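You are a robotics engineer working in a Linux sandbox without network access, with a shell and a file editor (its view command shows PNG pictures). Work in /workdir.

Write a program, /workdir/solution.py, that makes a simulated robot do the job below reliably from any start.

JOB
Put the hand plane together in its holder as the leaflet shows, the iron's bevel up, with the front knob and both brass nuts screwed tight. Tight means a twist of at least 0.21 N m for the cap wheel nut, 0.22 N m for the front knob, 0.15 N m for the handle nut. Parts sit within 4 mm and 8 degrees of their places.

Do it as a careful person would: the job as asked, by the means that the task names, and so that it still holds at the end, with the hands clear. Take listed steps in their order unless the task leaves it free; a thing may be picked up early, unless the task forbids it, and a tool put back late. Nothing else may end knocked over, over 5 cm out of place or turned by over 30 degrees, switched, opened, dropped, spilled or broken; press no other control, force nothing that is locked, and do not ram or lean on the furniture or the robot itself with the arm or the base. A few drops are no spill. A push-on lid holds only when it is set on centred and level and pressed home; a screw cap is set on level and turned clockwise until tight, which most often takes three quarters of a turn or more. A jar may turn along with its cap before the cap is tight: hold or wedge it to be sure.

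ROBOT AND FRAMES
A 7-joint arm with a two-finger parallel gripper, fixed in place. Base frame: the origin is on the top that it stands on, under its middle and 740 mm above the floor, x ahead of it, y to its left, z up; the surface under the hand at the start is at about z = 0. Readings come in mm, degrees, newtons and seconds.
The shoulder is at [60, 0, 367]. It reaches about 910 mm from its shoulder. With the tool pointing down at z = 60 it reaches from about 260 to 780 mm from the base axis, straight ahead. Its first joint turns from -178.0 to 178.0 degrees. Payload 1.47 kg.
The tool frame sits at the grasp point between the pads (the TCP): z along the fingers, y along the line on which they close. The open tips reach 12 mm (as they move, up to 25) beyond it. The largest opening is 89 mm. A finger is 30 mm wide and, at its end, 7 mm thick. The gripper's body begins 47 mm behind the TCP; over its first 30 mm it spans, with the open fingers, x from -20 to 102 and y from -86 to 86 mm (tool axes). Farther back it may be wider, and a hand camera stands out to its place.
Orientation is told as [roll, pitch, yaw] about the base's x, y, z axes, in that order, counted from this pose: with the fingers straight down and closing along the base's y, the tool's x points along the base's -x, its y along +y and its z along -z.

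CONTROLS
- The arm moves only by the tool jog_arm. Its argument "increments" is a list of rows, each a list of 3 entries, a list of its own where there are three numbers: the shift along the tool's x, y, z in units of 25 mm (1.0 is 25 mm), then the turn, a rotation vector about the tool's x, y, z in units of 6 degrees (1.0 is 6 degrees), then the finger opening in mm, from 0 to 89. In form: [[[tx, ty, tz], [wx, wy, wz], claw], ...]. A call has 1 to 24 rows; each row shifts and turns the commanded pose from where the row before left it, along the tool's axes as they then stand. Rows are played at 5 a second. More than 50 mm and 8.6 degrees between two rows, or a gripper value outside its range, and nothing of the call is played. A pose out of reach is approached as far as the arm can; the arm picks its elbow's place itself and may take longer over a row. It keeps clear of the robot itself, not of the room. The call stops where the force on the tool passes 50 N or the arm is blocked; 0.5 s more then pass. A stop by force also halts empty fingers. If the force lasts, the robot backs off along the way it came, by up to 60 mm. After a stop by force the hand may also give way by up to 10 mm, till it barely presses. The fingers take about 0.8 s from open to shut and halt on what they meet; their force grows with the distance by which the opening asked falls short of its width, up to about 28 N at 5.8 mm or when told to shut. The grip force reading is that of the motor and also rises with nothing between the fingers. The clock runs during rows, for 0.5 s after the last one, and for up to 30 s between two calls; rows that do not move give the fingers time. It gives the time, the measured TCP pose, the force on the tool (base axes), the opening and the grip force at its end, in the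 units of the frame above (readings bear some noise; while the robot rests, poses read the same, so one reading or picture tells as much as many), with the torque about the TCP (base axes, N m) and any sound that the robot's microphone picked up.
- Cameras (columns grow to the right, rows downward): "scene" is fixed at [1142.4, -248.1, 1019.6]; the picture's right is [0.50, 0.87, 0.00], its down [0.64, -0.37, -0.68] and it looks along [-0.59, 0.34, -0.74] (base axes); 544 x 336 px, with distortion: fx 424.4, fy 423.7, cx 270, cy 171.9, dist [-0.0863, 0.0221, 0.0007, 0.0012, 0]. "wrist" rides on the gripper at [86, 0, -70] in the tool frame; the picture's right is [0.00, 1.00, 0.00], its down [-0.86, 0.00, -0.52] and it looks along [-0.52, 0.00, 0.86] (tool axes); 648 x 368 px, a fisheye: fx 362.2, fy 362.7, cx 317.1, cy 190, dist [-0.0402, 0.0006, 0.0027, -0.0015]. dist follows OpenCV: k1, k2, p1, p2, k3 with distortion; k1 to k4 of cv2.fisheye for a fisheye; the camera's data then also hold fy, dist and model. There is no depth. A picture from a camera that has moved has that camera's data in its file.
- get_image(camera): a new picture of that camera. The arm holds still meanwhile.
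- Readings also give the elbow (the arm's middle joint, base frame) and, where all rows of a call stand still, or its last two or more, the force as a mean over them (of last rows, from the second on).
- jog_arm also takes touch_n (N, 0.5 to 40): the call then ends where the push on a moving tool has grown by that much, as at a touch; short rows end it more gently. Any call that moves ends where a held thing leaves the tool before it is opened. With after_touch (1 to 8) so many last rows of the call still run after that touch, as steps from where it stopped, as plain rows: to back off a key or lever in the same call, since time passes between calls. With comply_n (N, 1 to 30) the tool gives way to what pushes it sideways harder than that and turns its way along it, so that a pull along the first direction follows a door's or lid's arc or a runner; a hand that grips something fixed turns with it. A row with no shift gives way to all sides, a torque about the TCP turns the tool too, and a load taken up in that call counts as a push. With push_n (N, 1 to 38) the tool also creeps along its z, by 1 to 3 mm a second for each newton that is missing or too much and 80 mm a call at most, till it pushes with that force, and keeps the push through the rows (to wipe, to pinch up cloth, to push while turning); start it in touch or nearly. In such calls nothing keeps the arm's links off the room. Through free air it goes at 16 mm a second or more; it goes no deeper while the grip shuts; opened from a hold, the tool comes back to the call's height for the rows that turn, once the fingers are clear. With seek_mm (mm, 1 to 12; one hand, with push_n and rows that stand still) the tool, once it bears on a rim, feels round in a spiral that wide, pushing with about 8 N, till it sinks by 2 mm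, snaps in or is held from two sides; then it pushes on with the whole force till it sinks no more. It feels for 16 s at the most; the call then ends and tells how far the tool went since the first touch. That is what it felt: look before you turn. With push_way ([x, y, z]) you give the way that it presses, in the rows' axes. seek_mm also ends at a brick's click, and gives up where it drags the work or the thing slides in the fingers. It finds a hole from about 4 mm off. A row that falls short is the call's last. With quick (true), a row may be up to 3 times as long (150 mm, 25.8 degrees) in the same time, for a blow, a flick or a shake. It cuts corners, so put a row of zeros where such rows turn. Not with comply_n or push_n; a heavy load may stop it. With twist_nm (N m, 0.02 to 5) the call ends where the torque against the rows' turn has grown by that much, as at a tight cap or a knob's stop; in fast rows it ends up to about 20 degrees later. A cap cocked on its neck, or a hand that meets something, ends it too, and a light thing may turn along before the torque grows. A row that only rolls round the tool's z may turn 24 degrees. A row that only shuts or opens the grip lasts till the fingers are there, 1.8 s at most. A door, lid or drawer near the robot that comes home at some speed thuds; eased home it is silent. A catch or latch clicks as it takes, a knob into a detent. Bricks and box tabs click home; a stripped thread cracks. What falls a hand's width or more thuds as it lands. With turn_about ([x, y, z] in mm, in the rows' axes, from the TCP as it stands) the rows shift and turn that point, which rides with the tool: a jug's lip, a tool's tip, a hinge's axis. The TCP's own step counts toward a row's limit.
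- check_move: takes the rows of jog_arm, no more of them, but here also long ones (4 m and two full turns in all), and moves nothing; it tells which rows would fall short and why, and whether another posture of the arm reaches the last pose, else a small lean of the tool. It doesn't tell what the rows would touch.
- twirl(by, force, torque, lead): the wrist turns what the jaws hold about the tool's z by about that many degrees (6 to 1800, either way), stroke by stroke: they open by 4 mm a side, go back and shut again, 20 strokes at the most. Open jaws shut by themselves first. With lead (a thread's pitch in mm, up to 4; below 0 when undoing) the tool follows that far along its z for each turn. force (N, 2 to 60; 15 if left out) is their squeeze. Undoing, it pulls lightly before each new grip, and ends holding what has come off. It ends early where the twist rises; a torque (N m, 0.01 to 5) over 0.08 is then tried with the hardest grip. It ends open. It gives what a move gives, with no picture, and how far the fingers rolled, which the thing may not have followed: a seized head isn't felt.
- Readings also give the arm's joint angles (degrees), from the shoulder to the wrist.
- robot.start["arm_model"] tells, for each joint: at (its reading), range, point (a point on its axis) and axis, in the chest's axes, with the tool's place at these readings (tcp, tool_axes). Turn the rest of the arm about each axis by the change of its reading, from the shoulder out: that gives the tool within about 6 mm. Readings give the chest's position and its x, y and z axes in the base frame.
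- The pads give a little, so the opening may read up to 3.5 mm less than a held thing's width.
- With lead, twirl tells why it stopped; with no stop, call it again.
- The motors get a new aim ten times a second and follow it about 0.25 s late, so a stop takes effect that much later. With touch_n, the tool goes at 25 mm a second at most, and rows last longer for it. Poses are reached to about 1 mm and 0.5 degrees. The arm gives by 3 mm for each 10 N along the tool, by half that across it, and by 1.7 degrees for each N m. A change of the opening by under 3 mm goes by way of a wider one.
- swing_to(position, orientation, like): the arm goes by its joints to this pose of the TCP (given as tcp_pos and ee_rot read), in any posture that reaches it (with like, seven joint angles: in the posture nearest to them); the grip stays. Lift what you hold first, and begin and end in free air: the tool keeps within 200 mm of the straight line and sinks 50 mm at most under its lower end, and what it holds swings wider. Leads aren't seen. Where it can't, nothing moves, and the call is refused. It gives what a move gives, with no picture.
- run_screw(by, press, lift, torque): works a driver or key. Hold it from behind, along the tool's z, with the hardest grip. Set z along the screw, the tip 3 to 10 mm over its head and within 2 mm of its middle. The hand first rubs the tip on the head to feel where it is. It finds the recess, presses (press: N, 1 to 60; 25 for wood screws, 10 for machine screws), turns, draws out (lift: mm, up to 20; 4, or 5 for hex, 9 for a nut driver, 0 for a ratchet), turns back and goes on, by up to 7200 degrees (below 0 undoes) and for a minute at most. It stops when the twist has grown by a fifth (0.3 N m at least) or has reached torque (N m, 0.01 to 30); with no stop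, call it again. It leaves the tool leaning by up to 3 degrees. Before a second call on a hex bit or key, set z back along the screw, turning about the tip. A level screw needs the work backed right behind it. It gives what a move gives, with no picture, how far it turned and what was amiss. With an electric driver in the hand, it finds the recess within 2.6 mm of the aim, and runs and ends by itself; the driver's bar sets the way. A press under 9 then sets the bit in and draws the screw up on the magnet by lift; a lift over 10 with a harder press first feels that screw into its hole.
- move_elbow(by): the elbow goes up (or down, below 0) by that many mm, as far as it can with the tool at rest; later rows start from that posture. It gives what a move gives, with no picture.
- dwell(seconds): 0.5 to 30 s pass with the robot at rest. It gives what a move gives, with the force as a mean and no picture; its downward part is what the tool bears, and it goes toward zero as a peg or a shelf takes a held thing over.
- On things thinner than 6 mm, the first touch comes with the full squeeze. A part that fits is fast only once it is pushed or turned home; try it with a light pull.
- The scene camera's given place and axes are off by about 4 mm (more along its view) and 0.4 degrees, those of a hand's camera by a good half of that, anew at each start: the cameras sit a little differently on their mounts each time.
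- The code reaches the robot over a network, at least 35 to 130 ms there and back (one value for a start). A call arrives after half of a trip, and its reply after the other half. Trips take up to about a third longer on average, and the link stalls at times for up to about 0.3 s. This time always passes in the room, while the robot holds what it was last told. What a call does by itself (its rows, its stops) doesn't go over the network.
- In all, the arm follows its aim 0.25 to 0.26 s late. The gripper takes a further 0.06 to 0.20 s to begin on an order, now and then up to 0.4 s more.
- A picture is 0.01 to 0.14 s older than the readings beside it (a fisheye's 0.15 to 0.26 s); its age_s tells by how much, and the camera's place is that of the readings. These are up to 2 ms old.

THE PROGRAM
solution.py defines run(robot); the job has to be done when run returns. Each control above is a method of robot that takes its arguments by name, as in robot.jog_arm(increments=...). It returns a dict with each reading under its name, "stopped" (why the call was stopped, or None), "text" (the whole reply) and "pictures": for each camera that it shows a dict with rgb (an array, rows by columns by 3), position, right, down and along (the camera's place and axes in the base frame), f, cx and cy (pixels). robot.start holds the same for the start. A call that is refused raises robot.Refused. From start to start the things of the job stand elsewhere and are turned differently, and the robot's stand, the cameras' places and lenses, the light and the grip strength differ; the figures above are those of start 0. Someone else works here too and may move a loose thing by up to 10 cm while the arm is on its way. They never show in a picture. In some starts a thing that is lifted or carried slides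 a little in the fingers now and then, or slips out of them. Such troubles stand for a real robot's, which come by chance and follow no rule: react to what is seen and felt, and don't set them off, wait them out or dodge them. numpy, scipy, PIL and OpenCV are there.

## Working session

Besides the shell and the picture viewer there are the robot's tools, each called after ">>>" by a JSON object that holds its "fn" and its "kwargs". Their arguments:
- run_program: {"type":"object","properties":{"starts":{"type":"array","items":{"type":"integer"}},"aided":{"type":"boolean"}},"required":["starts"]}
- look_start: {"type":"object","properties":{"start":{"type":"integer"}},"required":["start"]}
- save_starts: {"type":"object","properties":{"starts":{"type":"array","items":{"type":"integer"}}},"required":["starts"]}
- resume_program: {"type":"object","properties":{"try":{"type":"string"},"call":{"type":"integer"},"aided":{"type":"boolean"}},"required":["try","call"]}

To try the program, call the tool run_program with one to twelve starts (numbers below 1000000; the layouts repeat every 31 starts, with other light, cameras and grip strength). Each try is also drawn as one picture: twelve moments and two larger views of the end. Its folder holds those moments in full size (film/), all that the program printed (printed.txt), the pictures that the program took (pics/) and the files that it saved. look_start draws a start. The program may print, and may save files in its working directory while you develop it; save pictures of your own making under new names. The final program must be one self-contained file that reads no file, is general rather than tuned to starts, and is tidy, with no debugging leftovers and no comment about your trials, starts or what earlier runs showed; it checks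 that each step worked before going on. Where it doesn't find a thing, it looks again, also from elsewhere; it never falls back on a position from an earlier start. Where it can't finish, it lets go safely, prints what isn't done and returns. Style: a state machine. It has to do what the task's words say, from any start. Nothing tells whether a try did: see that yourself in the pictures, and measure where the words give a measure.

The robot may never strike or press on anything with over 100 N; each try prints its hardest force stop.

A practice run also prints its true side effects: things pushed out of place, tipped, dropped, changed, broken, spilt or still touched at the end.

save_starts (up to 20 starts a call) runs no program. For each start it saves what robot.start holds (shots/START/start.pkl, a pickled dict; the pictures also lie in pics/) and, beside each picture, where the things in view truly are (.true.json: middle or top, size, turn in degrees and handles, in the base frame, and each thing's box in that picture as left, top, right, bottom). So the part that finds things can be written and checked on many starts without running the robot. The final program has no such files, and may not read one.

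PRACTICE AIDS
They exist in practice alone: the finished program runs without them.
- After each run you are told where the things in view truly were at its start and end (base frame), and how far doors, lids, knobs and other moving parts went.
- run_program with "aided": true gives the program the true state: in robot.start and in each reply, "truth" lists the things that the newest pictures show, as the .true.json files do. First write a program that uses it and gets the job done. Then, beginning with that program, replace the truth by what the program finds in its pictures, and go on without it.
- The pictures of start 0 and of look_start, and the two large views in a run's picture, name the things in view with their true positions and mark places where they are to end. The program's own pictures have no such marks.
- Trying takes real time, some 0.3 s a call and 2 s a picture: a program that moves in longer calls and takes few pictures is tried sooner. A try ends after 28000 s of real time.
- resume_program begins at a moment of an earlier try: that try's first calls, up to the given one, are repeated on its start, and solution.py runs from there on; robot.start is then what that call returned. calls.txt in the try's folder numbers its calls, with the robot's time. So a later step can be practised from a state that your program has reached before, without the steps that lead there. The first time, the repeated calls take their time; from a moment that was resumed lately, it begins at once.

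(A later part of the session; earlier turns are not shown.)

```bash
cd /workdir/dev; cat m1*.py m2*.py
```

```text
"""Assembles the hand plane in its holder, step by step as the leaflet shows.

Lengths are in mm, angles in degrees, poses are 4 x 4 matrices. The frames of the
plane and of its parts have x towards the plane's rear and z up, with z = 0 on the
surface that the thing stands on.
"""
import functools
import itertools

import cv2
import numpy as np
from scipy.spatial import ConvexHull
from scipy.spatial.transform import Rotation


class Trouble(Exception):
    """A step did not work out."""


# ---------------------------------------------------------------- geometry

def frame(xyz=(0, 0, 0), yaw=0.0, pitch=0.0, roll=0.0):
    (cy, cp, cr), (sy, sp, sr) = (f(np.radians([yaw, pitch, roll])) for f in (np.cos, np.sin))
    return np.array([[cy * cp, cy * sp * sr - sy * cr, cy * sp * cr + sy * sr, xyz[0]],
                     [sy * cp, sy * sp * sr + cy * cr, sy * sp * cr - cy * sr, xyz[1]],
                     [-sp, cp * sr, cp * cr, xyz[2]],
                     [0, 0, 0, 1.0]])


def twist(six):
    """The pose of a shift and a rotation vector."""
    pose = frame(six[:3])
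    pose[:3, :3] = cv2.Rodrigues(np.radians(np.asarray(six[3:6], float)))[0]
    return pose


def untwist(pose):
    return np.r_[pose[:3, 3], Rotation.from_matrix(pose[:3, :3]).as_rotvec(degrees=True)]


def inv(pose):
    return np.linalg.inv(pose)


def apply(pose, points):
    return np.asarray(points, float) @ pose[:3, :3].T + pose[:3, 3]


def moved_to(pose, xyz):
    out = pose.copy()
    out[:3, 3] = xyz
    return out


def raised(pose, dz):
    return frame((0, 0, dz)) @ pose


def wrap(angle):
    return (angle + 180.0) % 360.0 - 180.0


def heading(pose):
    return np.degrees(np.arctan2(pose[1, 0], pose[0, 0]))


def tilt_of(pose):
    return np.degrees(np.arccos(np.clip(pose[2, 2], -1, 1)))


def norm(v):
    return np.linalg.norm(v, axis=-1)


DOWN = np.diag([-1.0, 1.0, -1.0, 1.0])


def split_turn(tool):
    """A tool's orientation as a lean (a level rotation vector) and a yaw."""
    upright = tool @ DOWN
    axis = np.cross([0, 0, 1.0], upright[:3, 2])
    lean = axis / max(norm(axis), 1e-9) * tilt_of(upright)
    return lean, heading(twist(np.r_[0, 0, 0, -lean]) @ upright)


def tool_pose(xyz, yaw, lean=(0, 0, 0)):
    return twist(np.r_[xyz, lean]) @ frame(yaw=yaw) @ DOWN


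def box_points(low, high, step=12.0):
    """Points on the surface of a box."""
    axes = [np.linspace(a, b, max(2, int(np.ceil((b - a) / step)) + 1)) for a, b in zip(low, high)]
    grid = np.stack(np.meshgrid(*axes), -1).reshape(-1, 3)
    return grid[(np.isclose(grid, low) | np.isclose(grid, high)).any(1)]


def box_distance(points, low, high):
    low, high = np.asarray(low, float), np.asarray(high, float)
    out = np.abs(points - (low + high) / 2) - (high - low) / 2
    return norm(np.maximum(out, 0)) + np.minimum(out.max(-1), 0)


def post_distance(points, xy, radius, top):
    out = np.stack([norm(points[:, :2] - xy) - radius, points[:, 2] - top], -1)
    return norm(np.maximum(out, 0)) + np.minimum(out.max(-1), 0)


def robust_fit(misfit, x, spread, weights, scales):
    """Gauss-Newton steps from `x` that discount misfits beyond each scale and draw `x` to zero."""
    pull = 1 / spread ** 2
    for scale in scales:
        error = misfit(x)
        jacobian = np.stack([(misfit(x + 0.01 * e) - error) / 0.01 for e in np.eye(len(x))], 1)
        w = (weights / (1 + (error / scale) ** 2)) ** 2
        x = x - np.linalg.solve(jacobian.T @ (w[:, None] * jacobian) + np.diag(pull),
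                                jacobian.T @ (w * error) + pull * x)
    return x


# ---------------------------------------------------------------- the things

def ring(centre, radius, axis=2, n=32):
    a = np.linspace(0, 2 * np.pi, n, endpoint=False)
    flat = np.c_[radius * np.cos(a), radius * np.sin(a), np.zeros(n)]
    return np.roll(flat, axis + 1, axis=1) + centre


def lathe(profile, x=0.0):
    return np.vstack([ring((x, 0, z), r) for r, z in profile])


def prism(outline, half_width):
    return np.array([(x, y, z) for x, z in outline for y in (-half_width, half_width)], float)


def block(low, high):
    return np.array(list(itertools.product(*zip(low, high))), float)


def oval(front, rear, half_width, z, power=3.0):
    """A level section between an ellipse and a rectangle."""
    unit = ring((0, 0, 0), 1.0)[:, :2]
    unit = np.sign(unit) * np.abs(unit) ** (2 / power)
    return np.c_[(front + rear) / 2 + unit[:, 0] * (rear - front) / 2, unit[:, 1] * half_width,
                 np.full(len(unit), z)]


def loft(sections):
    return [np.vstack([oval(*a), oval(*b)]) for a, b in zip(sections, sections[1:])]


def mirrored(pieces, axes=(1,)):
    for axis in axes:
        pieces = pieces + [piece * (1 - 2 * np.eye(3)[axis]) for piece in pieces]
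    return pieces


def tip_reach(opening):
    """How far the fingertips reach beyond the TCP."""
    return float(np.interp(opening, [0, 20, 35, 50, 70, 89], [24.8, 25.2, 24.5, 23.0, 19.0, 12.4]))


class Grasp:
    """A way to hold a part: the fingertips' pose in the part's frame, and the width between them."""

    def __init__(self, tips, width, cost=0.0, play=15):
        self.width, self.cost, self.opening = width, cost, min(width + play, 89)
        self.tool = tips @ DOWN @ frame((0, 0, -tip_reach(width)))


class Pinch:
    """A place where the pads can squeeze a part: `across` two faces, or `around` a round section."""

    def __init__(self, centre, width, across=None, around=None, cost=0.0):
        self.centre, self.width, self.across, self.around, self.cost = centre, width, across, around, cost

    def directions(self, pose):
        """The lines along which the fingers may close, for the part at this pose."""
        if self.around is None:
            return [pose[:3, :3] @ self.across / norm(self.across)]
        axis = pose[:3, :3] @ self.around
        level = np.cross(axis, (1e-6, 0, 1))
        return [apply(twist(np.r_[0, 0, 0, axis * turn]), level / norm(level)) for turn in range(0, 180, 30)]


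class Solid:
    """A thing made of convex pieces."""

    def __init__(self, pieces):
        self.pieces, points = pieces, np.vstack(pieces)
        self.corners = points[ConvexHull(points).vertices]
        self.low, self.high = points.min(0), points.max(0)
        self.middle, self.size = (self.low + self.high) / 2, norm(self.high - self.low)
        self.bounds = [(piece.min(0), piece.max(0), np.unique(ConvexHull(piece).equations.round(4), axis=0))
                       for piece in pieces]

    def distance(self, pose, points):
        """Each point's distance from the thing at a pose; below zero inside it."""
        local = apply(inv(pose), points)
        out = box_distance(local, self.low, self.high)
        near = local[out < 60]
        if len(near):
            out[out < 60] = np.min([np.maximum(box_distance(near, low, high), (near @ faces[:, :3].T + faces[:, 3]).max(1))
                                    for low, high, faces in self.bounds], 0)
        return out


class Part(Solid):
    """A loose part, with its colour, its marks (circles on it) and its seat in the plane's frame.

    `nose` is the x of the hole or head that goes in first, `rims` are the heights over the seat
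    at which the part may catch. It is fitted with one of `grasps`; where none of them will do,
    it is taken at one of `pinches` and first stood in a better place.
    """

    def __init__(self, name, tint, pieces, marks, seat, nose, rims, grasps, pinches, torque=None):
        super().__init__(pieces)
        self.name, self.tint, self.marks, self.seat = name, np.array(tint), marks, seat
        self.nose, self.rims = np.array([nose, 0, 0]), rims
        self.grasps, self.pinches, self.torque = grasps, pinches, torque
        self.round = torque is not None
        self.skin = skin_of(pieces)
        self.cloud = thin_out(self.skin, 150)


def skin_of(pieces, count=4000):
    """Points strewn evenly over convex pieces."""
    chance = np.random.default_rng(0)
    faces = np.vstack([piece[ConvexHull(piece).simplices] for piece in pieces])
    areas = norm(np.cross(faces[:, 1] - faces[:, 0], faces[:, 2] - faces[:, 0]))
    return np.einsum("nk,nkd->nd", chance.dirichlet([1] * 3, count), chance.choice(faces, count, p=areas / areas.sum()))


def thin_out(points, count):
    """So many of the points, as far apart as may be."""
    chosen, gaps = [], norm(points - points.mean(0))
    for _ in range(count):
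        chosen.append(points[gaps.argmax()])
        gaps = np.minimum(gaps, norm(points - chosen[-1]))
    return np.array(chosen)


def bore(x, radius, height):
    return [ring((x, 0, z), radius) for z in (0, height)]


def all_round(height, width):
    return [Grasp(frame((0, 0, height), yaw), width) for yaw in range(0, 360, 30)]


def on_bed(hole_x, lift):
    """The seat of a part that lies `lift` above the bed with its hole over the cap stud."""
    return frame((CAP_STUD, 0, BED_Z), pitch=-BED_SLOPE) @ frame(
        (lift * np.tan(np.radians(BED_SLOPE)) - hole_x, 0, lift))


BED_SLOPE, BED_Z = 12.0, 18.9
FRONT_PIN, FRONT_STUD, CAP_STUD, POCKET, REAR_PIN, ROD = -126.0, -105.0, -32.2, 2.8, 79.6, 106.0
ROD_TOP, BOSS_Z, REST_HEIGHT = 127.0, 18.0, 14.0
SCREWS = np.array([(-105, -40.7, 14.2), (-105, 40.7, 14.2), (105, -40.7, 14.2), (105, 40.7, 14.2),
                   (-155.9, 0, 14.2), (155.9, 0, 14.2)])
THREAD_LENGTH, THREAD_PITCH = 6.1, 1.0
X, Y, Z = np.eye(3)
BRASS, ROSEWOOD = (0.5, -0.48), (1.15, -0.35)

ADJUSTER = Part(
    "depth adjuster", (0.5, -0.35),
    [lathe([(6.8, 0), (6.8, 11)], -26.4), lathe([(2, 11), (2, 20.5)], -26.4),
     np.vstack([ring((x, 0, 9), 2.5, 0) for x in (-21, 15.2)]),
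     np.vstack([ring((x, 0, 9), 9, 0) for x in (15.2, 33)])],
    bore(-26.4, 6.8, 11), frame((POCKET + 26.4, 0, 12)), -26.4, (15.5, 12),
    [Grasp(frame((23, 0, 5.0), 0, -14), 18), Grasp(frame((23, 0, 5.8), 180, 18), 18, cost=1)],
    [Pinch((24, 0, 9), 18, around=X), Pinch((-26.4, 0, 6), 13.6, around=Z, cost=3),
     Pinch((0, 0, 7), 66.2, X, cost=2)])
IRON = Part(
    "plane iron", (0.45, -0.03),
    [prism([(-53, 0), (53, 0), (53, 4.8), (-46.5, 4.8)], 25.5)],
    bore(-18.5, 4.25, 4.8) + bore(16.3, 3.75, 4.8), on_bed(-18.5, 0), -18.5, (30.5, 7),
    [Grasp(frame((48, 0, -0.8)), 51), Grasp(frame((48, 0, -0.8), 0, 8), 51, cost=0.5)],
    [Pinch((x, 0, 2.4), 51, Y, cost=abs(x) / 30) for x in (-38, -20, 0, 20, 40)])
CAP = Part(
    "lever cap", (1.5, -0.05),
    [prism([(-36.4, 0), (9.2, 0), (11.4, 9.1), (-22.4, 16.3)], 21.8),
     prism([(5.2, 10.9), (10.3, 18.7), (21, 22.7), (33.8, 21), (36.5, 17), (32.6, 12.5), (27.9, 10.4), (7, 10)], 11.7)],
    [apply(frame((-11.5, 0, 13.9), pitch=BED_SLOPE), ring((0, 0, 0), 3.85)), ring((-14.5, 0, 0), 3.85)],
    on_bed(-14.5, 4.8), -14.5, (25.5,),
    [Grasp(frame((25, 0, 10.5), 0, 6), 24), Grasp(frame((25, 0, 11.5), 180, 8), 24, cost=1)],
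    [Pinch((-10, 0, 7), 43.6, Y), Pinch((27, 0, 17), 23.4, Y, cost=1),
     Pinch((-17, 0, 7.5), 15.8, (0.1, 0, 1), cost=2)])
WHEEL_NUT = Part(
    "cap wheel nut", BRASS,
    [lathe([(6.7, 0), (6.7, 17.4)]), lathe([(14.5, 17.4), (14.5, 27.8)])],
    bore(0, 3.1, 27.8) + [ring((0, 0, z), 14.2) for z in (17.4, 27.8)], frame((CAP_STUD, 0, 38.7)), 0, (10,),
    all_round(18.5, 30), [Pinch((0, 0, 22.6), 29, around=Z), Pinch((0, 0, 13.9), 27.8, Z, cost=3)], torque=0.21)
LEVER = Part(
    "mouth lever", BRASS,
    [block((-23.8, -10.8, 0), (23.2, 10.8, 2.7)), block((-23.8, -10.8, 0), (-18.5, 10.8, 19.3))],
    bore(-9, 2.8, 2.7) + bore(12, 3.7, 2.7), frame((FRONT_STUD - 12, 0, BOSS_Z)), 12, (16, 6.5),
    [Grasp(frame((-14, 0, 1.3), 180), 22), Grasp(frame((-14, 0, 1.3)), 22, cost=0.5)],
    [Pinch((-21, 0, 10), 21.6, Y), Pinch((-21.2, 0, 13), 5.3, X, cost=1), Pinch((0, 0, 1.4), 21.6, Y, cost=1),
     Pinch((-0.3, 0, 1.4), 47, X, cost=2), Pinch((8, 0, 1.4), 2.7, Z, cost=3)])
KNOB = Part(
    "front knob", ROSEWOOD,
    [lathe([(12.9, 0), (12.9, 3.4), (9.5, 12)]), lathe([(9.5, 12), (10.1, 17)]),
     lathe([(10.1, 17), (13.6, 22), (17.1, 28), (18.5, 33), (19, 38), (18.2, 43), (16.5, 47), (14.1, 50.5), (4.9, 53.1)])],
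    [ring((0, 0, 53.1), 4.9), ring((0, 0, 0), 12.6)], frame((FRONT_STUD, 0, BOSS_Z + 3)), 0, (13,),
    all_round(25, 38), [Pinch((0, 0, 37), 38, around=Z)], torque=0.22)
HANDLE = Part(
    "plane handle", ROSEWOOD,
    loft([(-33.7, 33.7, 11.8, 0, 5), (-33.9, 33.4, 11.8, 9, 5), (-29.5, 28.8, 11.1, 13, 4), (-13.3, 25.3, 11.7, 19, 3),
          (-13.3, 24, 11.6, 30, 3), (-14.6, 21.7, 11.8, 43, 3), (-20.9, 15.3, 11.8, 67, 3), (-23.2, 13.2, 11.9, 78, 3),
          (-23.9, 18.2, 11.8, 88, 3), (-22.1, 34, 11.5, 97, 3), (-18.2, 32.3, 9.2, 100, 3)]),
    bore(0, 3.4, 99.9), frame((ROD, 0, BOSS_Z)), 0, (108.5, 10),
    [Grasp(frame((-3, 0, 66)), 24), Grasp(frame((-3, 0, 66), 180), 24, cost=0.5)],
    [Pinch((-4, 0, 76), 23.7, Y), Pinch((0, 0, 55), 23.7, Y, cost=0.5),
     Pinch((0.4, 0, 55), 35.3, (1, 0, 0.26), cost=1.5), Pinch((5.6, 0, 94), 56.6, X, cost=2), Pinch((0, 0, 5), 67.3, X, cost=4)])
HANDLE_NUT = Part(
    "handle nut", BRASS,
    [lathe([(10.15, 0), (10.15, 14), (9.7, 14.4)])],
    bore(0, 3.15, 14.4) + bore(0, 9.7, 14.4), frame((ROD, 0, BOSS_Z + 100)), 0, (8.5,),
    all_round(3.5, 21), [Pinch((0, 0, 7.2), 20.3, around=Z), Pinch((0, 0, 7.2), 14.4, Z, cost=3)], torque=0.15)
PARTS = [ADJUSTER, IRON, CAP, WHEEL_NUT, LEVER, KNOB, HANDLE, HANDLE_NUT]

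LEAFLET_WIDTH, LEAFLET_DEPTH, LEAFLET_HEIGHT, LEAFLET_LEAN = 420.0, 193.0, 265.0, 27.0
BACK_WALL, SIDE_WALLS, BENCH_FRONT = 320.0, 630.0, -490.0
SHOULDER = np.array([60.0, 0.0, 367.0])

PLANE = Solid(
    [block((-167, -53, 0), (167, 53, 6)), block((-145, -31, 6), (145, 31, 12)),
     block((-143, -16, 12), (-86, 16, BOSS_Z)), block((70, -14, 12), (143, 14, BOSS_Z)),
     prism([(-66, 11), (17, 11), (17, 29.3), (-66, 12)], 27), lathe([(4, 12), (4, ROD_TOP)], ROD)]
    + [lathe([(3, 12), (3, top)], x) for x, top in ((FRONT_PIN, 24.5), (FRONT_STUD, 34), (CAP_STUD, 49), (REAR_PIN, 28))]
    + mirrored([block((81, 31, 6), (129, 50, 14.2)), block((143, 0, 6), (166, 31, 15))], (0, 1))
    + mirrored([block((-145, 27, 6), (145, 31, 20)),
                prism([(-92, 20), (-55, 41), (-25, 44), (2, 37), (31, 20)], 2) + (0, 29, 0)]))
IRON_REST = Solid([block((-40, -18, 0), (40, 18, REST_HEIGHT))])
STAND = [block((-135, -130, 66), (135, 210, 100)), lathe([(112, 0), (112, 66)]),
         lathe([(66, 100), (66, 420)], SHOULDER[0])]
LEAFLET = [np.array([(x, y, z) for x in (-LEAFLET_WIDTH / 2, LEAFLET_WIDTH / 2)
                     for y, z in ((0, 0), (LEAFLET_DEPTH, 0), (135, LEAFLET_HEIGHT))])]
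```

```bash
cd /workdir/dev; cat m3*.py
```

```text
# ---------------------------------------------------------------- seeing

NOMINAL_MOUNT = np.array([[0, -0.8558, -0.5173, 85.7], [1, 0, 0, 0], [0, -0.5173, 0.8558, -70.3], [0, 0, 0, 1]])


class View:
    """One picture with its camera. Tints are log colour ratios relative to the bench mat."""

    def __init__(self, picture, tool=None, mount=None, opening=None):
        self.lens, self.tool, self.opening, self.before = picture, tool, opening, None
        self.rgb = picture["rgb"].astype(np.float32)
        self.size = np.array(self.rgb.shape[1::-1])
        if tool is None:
            self.pose = frame(picture["position"])
            self.pose[:3, :3] = np.array([picture["right"], picture["down"], picture["along"]]).T
        else:
            self.pose = tool @ mount
        log = np.log(cv2.GaussianBlur(self.rgb, (0, 0), 0.7) + 8)
        tint = np.dstack([log[..., 0] - log[..., 1], log[..., 2] - log[..., 1], log[..., 1]])
        teal = (tint[..., 0] < -0.12) & (tint[..., 1] > tint[..., 0]) & (tint[..., 2] > 3.7)
        self.tint = tint - (np.median(tint[teal], axis=0) if teal.sum() > 500 else np.float32([-0.4, 0, 4.8]))
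        self.solid = np.clip(np.maximum(self.tint[..., 0] / 0.36, -self.tint[..., 1] / 0.5), 0, 1)

    def project(self, points, pose=None):
        local = apply(inv(self.pose if pose is None else pose), points)
        k, z = self.lens["dist"], local[..., 2]
        if self.lens["model"] == "fisheye":
            radius = np.maximum(norm(local[..., :2]), 1e-9)
            angle = np.minimum(np.arctan2(radius, z), 1.45)
            flat = local[..., :2] * (angle * np.polyval([*k[3::-1], 1], angle ** 2) / radius)[..., None]
        else:
            flat = local[..., :2] / np.maximum(z, 1.0)[..., None]
            flat = flat * np.polyval([k[1], k[0], 1], np.minimum(norm(flat), 1.2) ** 2)[..., None]
        return flat * (self.lens["f"], self.lens["fy"]) + (self.lens["cx"], self.lens["cy"])

    def onto(self, pixels, z):
        """Where the rays through these pixels meet the level z."""
        flat = (np.asarray(pixels, float) - (self.lens["cx"], self.lens["cy"])) / (self.lens["f"], self.lens["fy"])
        seen, k = np.maximum(norm(flat), 1e-9), self.lens["dist"]
        fisheye = self.lens["model"] == "fisheye"
        true = seen
        for _ in range(6):
            true = seen / np.polyval([*k[3::-1], 1] if fisheye else [k[1], k[0], 1], true ** 2)
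        flat = flat * ((np.tan(true) if fisheye else true) / seen)[..., None]
        rays = np.concatenate([flat, np.ones_like(flat[..., :1])], -1) @ self.pose[:3, :3].T
        return self.pose[:3, 3] + rays * ((z - self.pose[2, 3]) / np.minimum(rays[..., 2], -1e-3))[..., None]

    def scale(self, point):
        """Millimetres per pixel at a point."""
        return norm(point - self.pose[:3, 3]) / self.lens["f"]

    def inside(self, pixels, margin=2):
        return np.all((pixels > margin) & (pixels < self.size - 1 - margin), axis=-1)

    def hull(self, points):
        """The indices of the points that make up a convex piece's outline, or None if it is behind."""
        local = apply(inv(self.pose), points)
        if local[:, 2].max() < 5:
            return None
        flat = local[:, :2] / np.maximum(local[:, 2:], 5)
        return cv2.convexHull((flat * 400).astype(np.float32), returnPoints=False).ravel()

    def mask(self, pieces, pose=np.eye(4), grow=0):
        """The pixels that convex pieces cover."""
        out = np.zeros(self.rgb.shape[:2], np.uint8)
        for piece in pieces:
            points = apply(pose, piece)
            order = self.hull(points)
            if order is not None:
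                rim = np.linspace(points[order], points[np.roll(order, -1)], 1 if len(order) > 10 else 12,
                                  endpoint=False, axis=1).reshape(-1, 3)
                cv2.fillPoly(out, [np.round(self.project(rim) * 8).astype(np.int32)], 1, shift=3)
        return cv2.dilate(out, np.ones((2 * grow + 1,) * 2, np.uint8)) if grow else out

    def fingers(self):
        if self.tool is None:
            return np.zeros(self.rgb.shape[:2], np.uint8)
        tip, side = tip_reach(self.opening), self.opening / 2
        finger = [block((-15, side, tip - 20), (15, side + 7, tip)),
                  block((-16, side, tip - 70), (16, side + 15, tip - 14))]
        return self.mask(finger + [piece * (1, -1, 1) for piece in finger], self.tool, grow=2)


def sample(image, pixels):
    flat = np.asarray(pixels, np.float32).reshape(-1, pixels.shape[-2], 2)
    out = cv2.remap(image, flat[..., 0], flat[..., 1], cv2.INTER_LINEAR, borderMode=cv2.BORDER_REPLICATE)
    return out.reshape(pixels.shape[:-1] + image.shape[2:])


def match_plan(views, z, patches, around, reach, yaws, cell=4.0):
    """The level pose near `around` at which rectangles show what they should, and its score."""
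    steps = np.arange(-reach - 250, reach + 251, cell)
    grid = np.dstack([*np.meshgrid(steps + around[0], steps + around[1]), np.full((len(steps),) * 2, z)])
    sums, count = {"mat": 0.0, "solid": 0.0, "dark": 0.0, "wood": 0.0}, 1e-3
    for view in views:
        pixels = view.project(grid)
        seen = view.inside(pixels) & (sample(view.fingers(), pixels) == 0)
        solid, tint = sample(view.solid, pixels), sample(view.tint, pixels)
        for name, value in (("mat", solid < 0.5), ("solid", solid >= 0.5), ("dark", tint[..., 2] < -0.55),
                            ("wood", (tint[..., 0] > 0.27) & (tint[..., 2] > -0.55))):
            sums[name] = sums[name] + value * seen
        count = count + seen
    half = int(250 / cell)
    local = np.dstack(np.meshgrid(*[np.arange(-half, half + 1) * cell] * 2))
    best = (-1.0, None)
    for yaw in yaws:
        turned, total = local @ frame(yaw=yaw)[:2, :2], 0.0
        for name, rectangles in patches:
            kernel = np.any([np.all((turned >= low) & (turned <= high), -1) for low, high in rectangles], 0)
            total = total + cv2.matchTemplate(np.float32(sums[name] / count), np.float32(kernel / kernel.sum()),
                                              cv2.TM_CCORR) / len(patches)
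        row, column = np.unravel_index(total.argmax(), total.shape)
        if total[row, column] > best[0]:
            best = (total[row, column], frame((*grid[row + half, column + half, :2], 0), yaw))
    return best[1], best[0]


HOLDER_PLAN = [("dark", [((-138, -20), (138, 20))]),
               ("wood", [((-160, 36), (160, 52)), ((-160, -52), (160, -36))]),
               ("wood", [((149, -50), (163, 50)), ((-163, -50), (-149, 50))]),
               ("mat", [((-170, 60), (170, 70)), ((-170, -70), (170, -60))]),
               ("mat", [((172, -55), (184, 55)), ((-184, -55), (-172, 55))])]
LEAFLET_PLAN = [("solid", [((-208, 2), (208, 14))]), ("mat", [((-208, -14), (208, -2))]),
                ("solid", [((-208, 2), (-185, 10)), ((185, 2), (208, 10))]),
                ("mat", [((-240, -6), (-214, 8)), ((214, -6), (240, 8))])]


def outline(view, pieces, marks, pose, hidden, spacing=3.0):
    """Points on a thing's visible outline and marks: (in its frame, outward normals, on the outline?)."""
    points, ahead, outer = [], [], []
    for index, piece in enumerate(list(pieces) + list(marks)):
        world = apply(pose, piece)
        order = view.hull(world)
        if order is None:
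            continue
        loop = piece[np.r_[order, order[0]]]
        pixels = view.project(apply(pose, loop))
        along = np.r_[0, np.cumsum(norm(np.diff(pixels, axis=0)))]
        at = np.arange(0.3, along[-1], spacing if index < len(pieces) else 1.5)
        here, there = (np.stack([np.interp(at + d, along, c, period=along[-1]) for c in loop.T], -1) for d in (-0.2, 0.2))
        points.append((here + there) / 2)
        ahead.append(there)
        outer.append(np.full(len(at), index < len(pieces)))
    if not points:
        return np.zeros((0, 3)), np.zeros((0, 2)), np.zeros(0, bool)
    points, ahead, outer = np.vstack(points), np.vstack(ahead), np.concatenate(outer)
    pixels = view.project(apply(pose, points))
    tangent = view.project(apply(pose, ahead)) - pixels
    normals = tangent[:, ::-1] * (1, -1) / np.maximum(norm(tangent), 1e-9)[:, None]
    keep = view.inside(pixels, 4) & (sample(hidden, pixels) == 0)
    keep &= ~outer | (sample(view.mask(pieces, pose).astype(np.float32), pixels + 2.0 * normals) < 0.3)
    if (~outer).any():
        eye = apply(inv(pose), view.pose[:3, 3]) - points[~outer]
        path = points[~outer][:, None] + (eye / norm(eye)[:, None])[:, None] * np.arange(2, 40, 1.5)[:, None]
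        for piece in pieces:
            planes = ConvexHull(piece).equations
            keep[~outer] &= (path @ planes[:, :3].T + planes[:, 3]).max(-1).min(-1) > -0.3
    return points[keep], normals[keep], outer[keep]


def edge_profiles(view, pixels, normals, outer, reach, on_mat):
    """How much each step along each normal looks like the thing's edge."""
    steps = np.arange(-reach - 0.5, reach + 0.6, 0.5)
    line = pixels[:, None] + steps[:, None] * normals[:, None]
    sideways = normals[:, None, ::-1] * (1, -1)
    colour = sum(sample(view.rgb, line + d * sideways) for d in (-1, 0, 1)) / 3
    change = colour[:, 2:] - colour[:, :-2]
    strength = norm(change - 0.6 * change.mean(-1, keepdims=True)) / (colour[:, 1:-1].mean(-1).mean(-1)[:, None] + 30)
    if on_mat:
        drop = (sample(view.solid, line - 2 * normals[:, None]) - sample(view.solid, line + 2 * normals[:, None]))
        strength[outer] *= np.clip(drop[outer, 1:-1] * 1.5, 0.05, 1)
    return steps[1:-1], strength


def fit_edges(views, pieces, marks, pose, spread, reaches=(6, 3, 2), on_mat=True, carried=False, hidden=None,
              prior=None):
    """Refines a pose on the edges in the views. Returns it with the share of edges that agree.

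    `spread` is the expected error of the prior pose along and about its own axes. A carried
    thing's pose is in the tool's frame.
    """
    spread, prior = np.asarray(spread, float), pose if prior is None else prior
    free = spread > 0
    hidden = hidden or [view.fingers() for view in views]
    share = 0.0

    def posed(x):
        six = np.zeros(6)
        six[free] = x
        return prior @ twist(six)

    for reach in reaches:
        found = []
        for view, covered in zip(views, hidden):
            base = view.tool if carried else np.eye(4)
            points, normals, outer = outline(view, pieces, marks, base @ pose, covered)
            if len(points) < 8:
                continue
            pixels = view.project(apply(base @ pose, points))
            steps, strength = edge_profiles(view, pixels, normals, outer, reach, on_mat)
            peak = (strength * np.exp(-0.5 * (steps / reach) ** 2)).argmax(1).clip(1, len(steps) - 2)
            a, b, c = (strength[np.arange(len(peak)), peak + d] for d in (-1, 0, 1))
            offset = steps[peak] + 0.25 * np.clip((c - a) / np.maximum(2 * b - a - c, 1e-6), -2, 2)
            weight = np.clip(b / 0.05, 0, 1) * (b >= 0.95 * np.maximum(a, c))
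            found.append((view, base, points, normals, pixels + offset[:, None] * normals, outer, weight))
        if not found:
            return pose, 0.0

        def misfit(x):
            return np.concatenate([((v.project(apply(base @ posed(x), p)) - seen) * n).sum(1)
                                   for v, base, p, n, seen, _, _ in found])

        outer, weights = (np.concatenate([f[i] for f in found]) for i in (-2, -1))
        x = robust_fit(misfit, untwist(inv(prior) @ pose)[free], spread[free], weights / 2,
                       (reach / 2, reach / 3, reach / 4, reach / 4))
        pose = posed(x)
        agree = (np.abs(misfit(x)) < 1.0) & (weights > 0.4)
        share = float(np.mean([agree[kind].mean() for kind in (outer, ~outer) if kind.sum() >= 4]))
    return pose, share


def edge_strength(view, pixels, normals):
    """From 0 to 1, how clearly an edge with each normal runs through each pixel."""
    log = np.log(cv2.GaussianBlur(view.rgb, (0, 0), 0.8) + 25)
    dx, dy = (sample(cv2.Sobel(log, cv2.CV_32F, *d, scale=1 / 8), pixels) for d in ((1, 0), (0, 1)))
    across, along = (norm(c - 0.6 * c.mean(-1, keepdims=True))
                     for c in (dx * normals[:, :1] + dy * normals[:, 1:], dy * normals[:, :1] - dx * normals[:, 1:]))
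    clear = np.maximum(across - 0.7 * along, 0)
    return clear / (clear + 0.03)


class Hold:
    """A part in the hand. Its edges in a first picture tell later how far it has tipped and slid."""

    def __init__(self, view, part, pose):
        self.first = self.pose = pose
        self.tipped = self.slid = 0.0
        self.reluctance = (0.03 if part.round else 0.01, 0.04)
        self.pinch = frame((0, 0, tip_reach(view.opening) - 5))
        points, normals, outer = outline(view, part.pieces, part.marks, view.tool @ pose, view.fingers(), 2.0)
        steps = np.arange(-2, 2.01, 0.25)
        strength = edge_strength(view, view.project(apply(view.tool @ pose, points)) + steps[:, None, None] * normals, normals)
        offsets = steps[(strength * np.exp(-0.5 * (steps[:, None] / 4) ** 2)).argmax(0)]
        keep = (strength.max(0) > 0.15) & (np.abs(offsets) < 2)
        self.points, self.normals, self.offsets = points[keep], normals[keep], (offsets[:, None] * normals)[keep]
        self.weights = (strength.max(0) * np.where(outer, 1, 1.5) * (np.abs(normals[:, 1]) + 0.1))[keep]
        self.clarity = self.scores(view, [(0, 0)])[0]

    def posed(self, tipped, slid):
        return frame((0, 0, slid)) @ self.pinch @ frame(pitch=tipped) @ inv(self.pinch) @ self.first

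    def scores(self, view, motions):
        points = np.array([apply(view.tool @ self.posed(*motion), self.points) for motion in motions])
        return edge_strength(view, view.project(points) + self.offsets, self.normals) @ self.weights / self.weights.sum()

    def follow(self, view):
        """Updates the pose from a new picture. Returns how well the edges match, about 1 at best."""
        best = last = np.array([self.tipped, self.slid])
        for tips, slides in ((np.arange(-24, 24.1, 1), np.arange(-4, 10.1, 0.5)),
                             (np.arange(-1, 1.1, 0.25), np.arange(-0.6, 0.61, 0.15))):
            motions = best + np.array(list(itertools.product(tips, slides)))
            scores = self.scores(view, motions) / self.clarity
            chosen = np.argmax(scores - np.abs(motions - last) ** 0.5 @ self.reluctance)
            best = motions[chosen]
        self.tipped, self.slid = best
        self.pose = self.posed(*best)
        return scores[chosen]


ON_BENCH = (20, 20, 0, 0, 0, 30)


def covered(view, world):
    """The pixels that show the hand, the fixed things, or what lies beyond the bench."""
    out = view.fingers() | view.mask(STAND, grow=3) | view.mask(PLANE.pieces, world.plane, grow=4)
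    if world.leaflet is not None:
        out |= view.mask(LEAFLET, world.leaflet, grow=5)
    for part in world.fitted:
        out |= view.mask(part.pieces, world.plane @ part.seat, grow=3)
    coarse = np.dstack(np.meshgrid(*[np.arange(2, n, 4) for n in view.size]))
    local = apply(inv(world.holder), view.onto(coarse, 0))
    off = (np.abs(local[..., 0]) > SIDE_WALLS - 20) | (local[..., 1] > BACK_WALL - 15) | (local[..., 1] < BENCH_FRONT + 15)
    return out | cv2.resize(off.astype(np.uint8), tuple(view.size), interpolation=cv2.INTER_NEAREST)


def blobs(view, shown):
    """The patches of a mask that may be parts: (mask, middle pixel, area in square mm, tint)."""
    count, labels, stats, middles = cv2.connectedComponentsWithStats(shown)
    out = []
    for i in range(1, count):
        area = stats[i, 4] * view.scale(view.onto(middles[i], 10)) ** 2
        if stats[i, 4] >= 25 and 60 < area < 14000:
            mask = labels == i
            out.append((mask, middles[i], area, np.median(view.tint[mask], axis=0)))
    return out


def not_mat(view):
    return cv2.morphologyEx(np.uint8(view.solid > 0.5), cv2.MORPH_CLOSE, np.ones((3, 3), np.uint8))


def off_colour(part, tint):
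    return norm((tint[..., :2] - part.tint) / (1 + 0.8 * part.tint[0], 1))


def overlap(view, part, pose, blob, hidden):
    """How well a part at a pose explains a blob, and where the middle of its visible share lies."""
    model = view.mask(part.pieces, pose) & (1 - hidden)
    moments = cv2.moments(model, True)
    if moments["m00"] < 5:
        return 0.0, None
    both = np.count_nonzero(model[blob])
    return (both / (moments["m00"] + np.count_nonzero(blob) - both),
            np.array([moments["m10"], moments["m01"]]) / moments["m00"])


def sightings(view, world, parts):
    """Each way in which a blob may be one of the parts: (score, part, pose), the best first."""
    hidden, out = covered(view, world), []
    for (blob, middle, area, tint), part in itertools.product(blobs(view, not_mat(view) & (1 - hidden)), parts):
        off_tint = off_colour(part, tint)
        faces = np.prod(part.high - part.low) / (part.high - part.low)
        if off_tint > 0.42 or not 0.2 * faces.min() < area < 1.6 * faces.max():
            continue
        z = world.height_of(part, view.onto(middle, 10))
        centre, tries = view.onto(middle, z + part.middle[2]), []
        for yaw in [0] if part.round else range(0, 360, 15):
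            pose = frame((*centre[:2], z), yaw) @ frame(-part.middle * (1, 1, 0))
            seen = overlap(view, part, pose, blob, hidden)[1]
            if seen is not None:
                pose[:3, 3] += centre - view.onto(seen, z + part.middle[2])
                tries.append((overlap(view, part, pose, blob, hidden)[0], pose))
        tries.sort(key=lambda t: -t[0])
        if not tries or tries[0][0] < 0.45:
            continue
        others = [t for t in tries if abs(wrap(heading(t[1]) - heading(tries[0][1]))) > 100]
        for _, pose in tries[:1] + others[:1]:
            pose, share = fit_edges([view], part.pieces, part.marks, pose, bench_spread(part), hidden=[hidden])
            whole = view.mask(part.pieces, pose)
            visible = np.count_nonzero(whole & (1 - hidden)) / max(np.count_nonzero(whole), 1)
            visible *= np.mean(view.inside(view.project(apply(pose, part.cloud)), 0))
            score = (0.6 * overlap(view, part, pose, blob, hidden)[0] + 0.4 * share) * min(1.0, 0.3 + 0.8 * visible)
            out.append((score - 0.6 * max(off_tint - 0.15, 0), part, pose))
    return sorted(out, key=lambda s: -s[0])


def bench_spread(part):
    return ON_BENCH[:5] + (0,) if part.round else ON_BENCH


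def changed(view):
    """The pixels that look otherwise than in the earlier picture from the same place."""
    pixels = np.dstack(np.meshgrid(*map(np.arange, view.size)))
    then = sample(view.before.tint, view.before.project(view.onto(pixels, 20)))
    gaps = [norm((view.tint - np.roll(then, shift, (0, 1))) * (1, 1, 0.3)) for shift in itertools.product((-1, 0, 1), repeat=2)]
    out = cv2.morphologyEx(np.uint8(np.min(gaps, 0) > 0.12), cv2.MORPH_OPEN, np.ones((3, 3), np.uint8))
    return cv2.morphologyEx(out, cv2.MORPH_CLOSE, np.ones((5, 5), np.uint8))


def unexplained(view, world, part):
    """The blobs of a part's colour that no known thing accounts for, and the pixels that tell nothing."""
    hidden = covered(view, world)
    for other, pose in world.loose.items():
        hidden |= view.mask(other.pieces, pose, grow=3)
    if world.rest is not None:
        hidden |= view.mask(IRON_REST.pieces, world.rest, grow=3)
    shown = not_mat(view) & (1 - hidden)
    if view.before is not None:
        compared = hidden & (1 - view.fingers()) & view.mask([block((-230, -120, 0), (230, 120, 60))], world.plane)
        shown, hidden = shown | compared & changed(view), hidden & (1 - compared)
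    return [blob for blob in blobs(view, shown) if off_colour(part, blob[3]) < 0.5], hidden


def clues(views, world, part):
    """The spots at which a missing part may lie."""
    spots = []
    for view in views:
        for _, middle, area, _ in unexplained(view, world, part)[0]:
            on_plane = PLANE.distance(world.plane, view.onto(middle[None], 25))[0] < 20
            if area > 1.5 * part.size:
                spots.append(view.onto(middle, 25 if on_plane else 10))
    return spots


class Silhouette:
    """What a view shows of a missing part round a spot."""

    def __init__(self, view, world, part, spot):
        found, self.hidden = unexplained(view, world, part)
        self.view, self.scale, self.shown = view, view.scale(spot), np.zeros_like(self.hidden, bool)
        for mask, middle, _, _ in found:
            if norm(middle - view.project(spot)) * self.scale < 0.7 * part.size + 20:
                self.shown |= mask
        self.pixels = np.float32(np.argwhere(self.shown)[:, ::-1])
        ruled_out = np.pad((1 - (self.shown | self.hidden))[1:-1, 1:-1], 1)
        self.outside = cv2.distanceTransform(np.uint8(ruled_out), cv2.DIST_L2, 3)

    def misfit(self, clouds):
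        """For each cloud of points, how far it juts out of the silhouette and falls short of it."""
        pixels = np.float32(self.view.project(clouds))
        out = np.minimum(sample(self.outside, pixels) * self.scale, 15).mean(1)
        if len(self.pixels):
            some = self.pixels[np.linspace(0, len(self.pixels) - 1, 40).astype(int)]
            squares = ((pixels ** 2).sum(-1)[..., None] - 2 * pixels @ some.T).min(1) + (some ** 2).sum(1)
            out += np.minimum(np.sqrt(np.maximum(squares, 0)) * self.scale, 15).mean(1) * min(1, len(self.pixels) / 200)
        return out

    def overlap(self, part, pose):
        """The areas that the part at a pose and the silhouette share, and that they cover together."""
        model = self.view.mask(part.pieces, pose) > self.hidden
        return np.array([np.sum(model & self.shown), np.sum(model | self.shown)]) * self.scale ** 2


def find_pose(views, world, part, spot):
    """How well a part near a spot explains the views at best, from 0 to 1, and its pose then."""
    for _ in range(2):
        shapes = [Silhouette(view, world, part, spot) for view in views]
        seen = [shape for shape in shapes if len(shape.pixels)]
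        if not seen:
            return 0.0, None
        spot = spot + robust_fit(
            lambda x: np.concatenate([(s.view.project(spot + x) - s.pixels.mean(0)) * s.scale for s in seen]),
            np.zeros(3), np.array([40, 40, 15]), 0.3, (60, 30, 15))

    def misfit(turns, places):
        clouds = (part.cloud - part.middle) @ turns.as_matrix().transpose(0, 2, 1) + places[:, None]
        return sum(shape.misfit(clouds) for shape in shapes) + np.maximum(-clouds[..., 2].min(1), 0)

    chance, count, brood = np.random.default_rng(0), 50, 20
    turns = Rotation.from_quat(chance.normal(size=(1500, 4)))
    turns = turns[np.argsort(misfit(turns, np.tile(spot, (len(turns), 1))))[:count]]
    places = np.tile(spot, (count, 1))
    for spread in 0.75 ** np.arange(9):
        steps = chance.normal(size=(count * brood, 6)) * spread * (np.arange(count * brood) % brood > 0)[:, None]
        parents = np.arange(count * brood) // brood
        turns = Rotation.from_rotvec(12 * steps[:, 3:], degrees=True) * turns[parents]
        places = places[parents] + 5 * steps[:, :3]
        misfits = misfit(turns, places).reshape(count, brood)
        best = (np.arange(count) * brood + misfits.argmin(1))[np.argsort(misfits.min(1))]
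        turns, places = turns[best], places[best]

    rough, found = [], []
    for turn, place in zip(turns.as_rotvec(degrees=True), places):
        pose = twist(np.r_[place, turn]) @ frame(-part.middle)
        if len(rough) < 6 and all(angle_between(part, pose, other) > 30 for other in rough):
            rough.append(pose)
            pose, share = fit_edges(views, part.pieces, part.marks, pose, (3, 3, 3, 8, 8, 0 if part.round else 8),
                                    (4, 3, 2, 2), on_mat=False)
            both, either = sum(shape.overlap(part, pose) for shape in shapes)
            found.append((0.5 * share + 0.5 * both / either, pose))
            note("   hypothesis tilt %.0f yaw %.0f low %.1f share %.2f iou %.2f" % (tilt_of(pose), heading(pose), apply(pose, part.corners)[:, 2].min(), share, both / either), apply(pose, part.middle))
    return max(found, key=lambda f: f[0])


def angle_between(part, pose, other):
    change = inv(pose) @ other
    return tilt_of(change) if part.round else norm(untwist(change)[3:])


def find_screw(view, point, reach):
    """The pixel of the holder's screw near a point, or None."""
    steps = np.arange(-reach - 7, reach + 7.01, 0.2)
    grid = point + np.dstack([*np.meshgrid(steps, steps), np.zeros((len(steps),) * 2)])
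    pixels = view.project(grid)
    if not view.inside(pixels[::10, ::10], -8).all() or sample(view.fingers(), pixels).mean() > 0.02:
        return None
    colour = sample(view.rgb, pixels) + 4
    grey = colour[..., 2] / colour[..., 0]
    head, patch = cv2.GaussianBlur(grey, (0, 0), 7), cv2.GaussianBlur(grey, (0, 0), 3)
    rim = np.max([np.roll(patch, np.round(d[:2]).astype(int), (0, 1)) for d in ring((0, 0, 0), 26, n=8)], 0)
    response = (head - rim)[35:-35, 35:-35]
    if response.max() < 0.06:
        return None
    row, column = np.unravel_index(response.argmax(), response.shape)
    centre = grid[row + 35, column + 35]
    warmth = colour[..., 0] - colour[..., 2] * np.median(1 / grey[norm(grid - centre) < 2.0])
    for _ in range(3):
        radius = norm(grid - centre)
        around = warmth[(radius > 4.6) & (radius < 6)]
        weight = np.clip(1.2 - 1.4 * warmth / max(np.median(around), 1), 0, 1) * (radius < 5)
        if weight.sum() < 1:
            return None
        centre = np.tensordot(weight, grid, 2) / weight.sum()
    clean = np.percentile(around, 5) > 0.6 * np.median(around) and 18 < weight.sum() * 0.04 < 48
    return view.project(centre) if clean else None


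def calibrate(views, holder, mount, reach):
    """Fits the holder's place and the camera's seat on the hand to the screws in the views."""
    seen = [(view, screw, find_screw(view, apply(holder, screw), reach)) for view in views for screw in SCREWS]
    seen = [s for s in seen if s[2] is not None]
    if len(seen) < 4:
        return holder, mount, 0

    def unpack(x):
        return holder @ frame((x[0], x[1], 0), x[2]), NOMINAL_MOUNT @ twist(x[3:])

    def misfit(x):
        place, seat = unpack(x)
        return np.concatenate([view.project(apply(place, screw), view.tool @ seat) - pixel
                               for view, screw, pixel in seen])

    x = robust_fit(misfit, np.r_[0, 0, 0, untwist(inv(NOMINAL_MOUNT) @ mount)],
                   np.array([20, 20, 10, 2, 2, 3, 0.25, 0.25, 0.25]), 3.0, (20, 10, 5, 3, 2, 1.5, 1, 1))
    found, mount = unpack(x)
    for view in views:
        view.pose = view.tool @ mount
    return found, mount, int(np.sum(norm(misfit(x).reshape(-1, 2)) < 1))


def stud_contrast(views, plane):
    """How much brighter the tops of the studs are than the body beside them."""
    found = []
    for view, (x, z) in itertools.product(views, [(FRONT_PIN, 25), (CAP_STUD, 49.5), (REAR_PIN, 28)]):
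        top, beside = (view.project(apply(plane, ring((x, 0, z - 1), r, n=12))) for r in (1.2, 9))
        if view.inside(beside).all() and not sample(view.fingers(), beside).any():
            found.append(np.median(sample(view.tint, top)[:, 2]) - np.median(sample(view.tint, beside)[:, 2]))
    return np.mean(found) if found else 0.0
```

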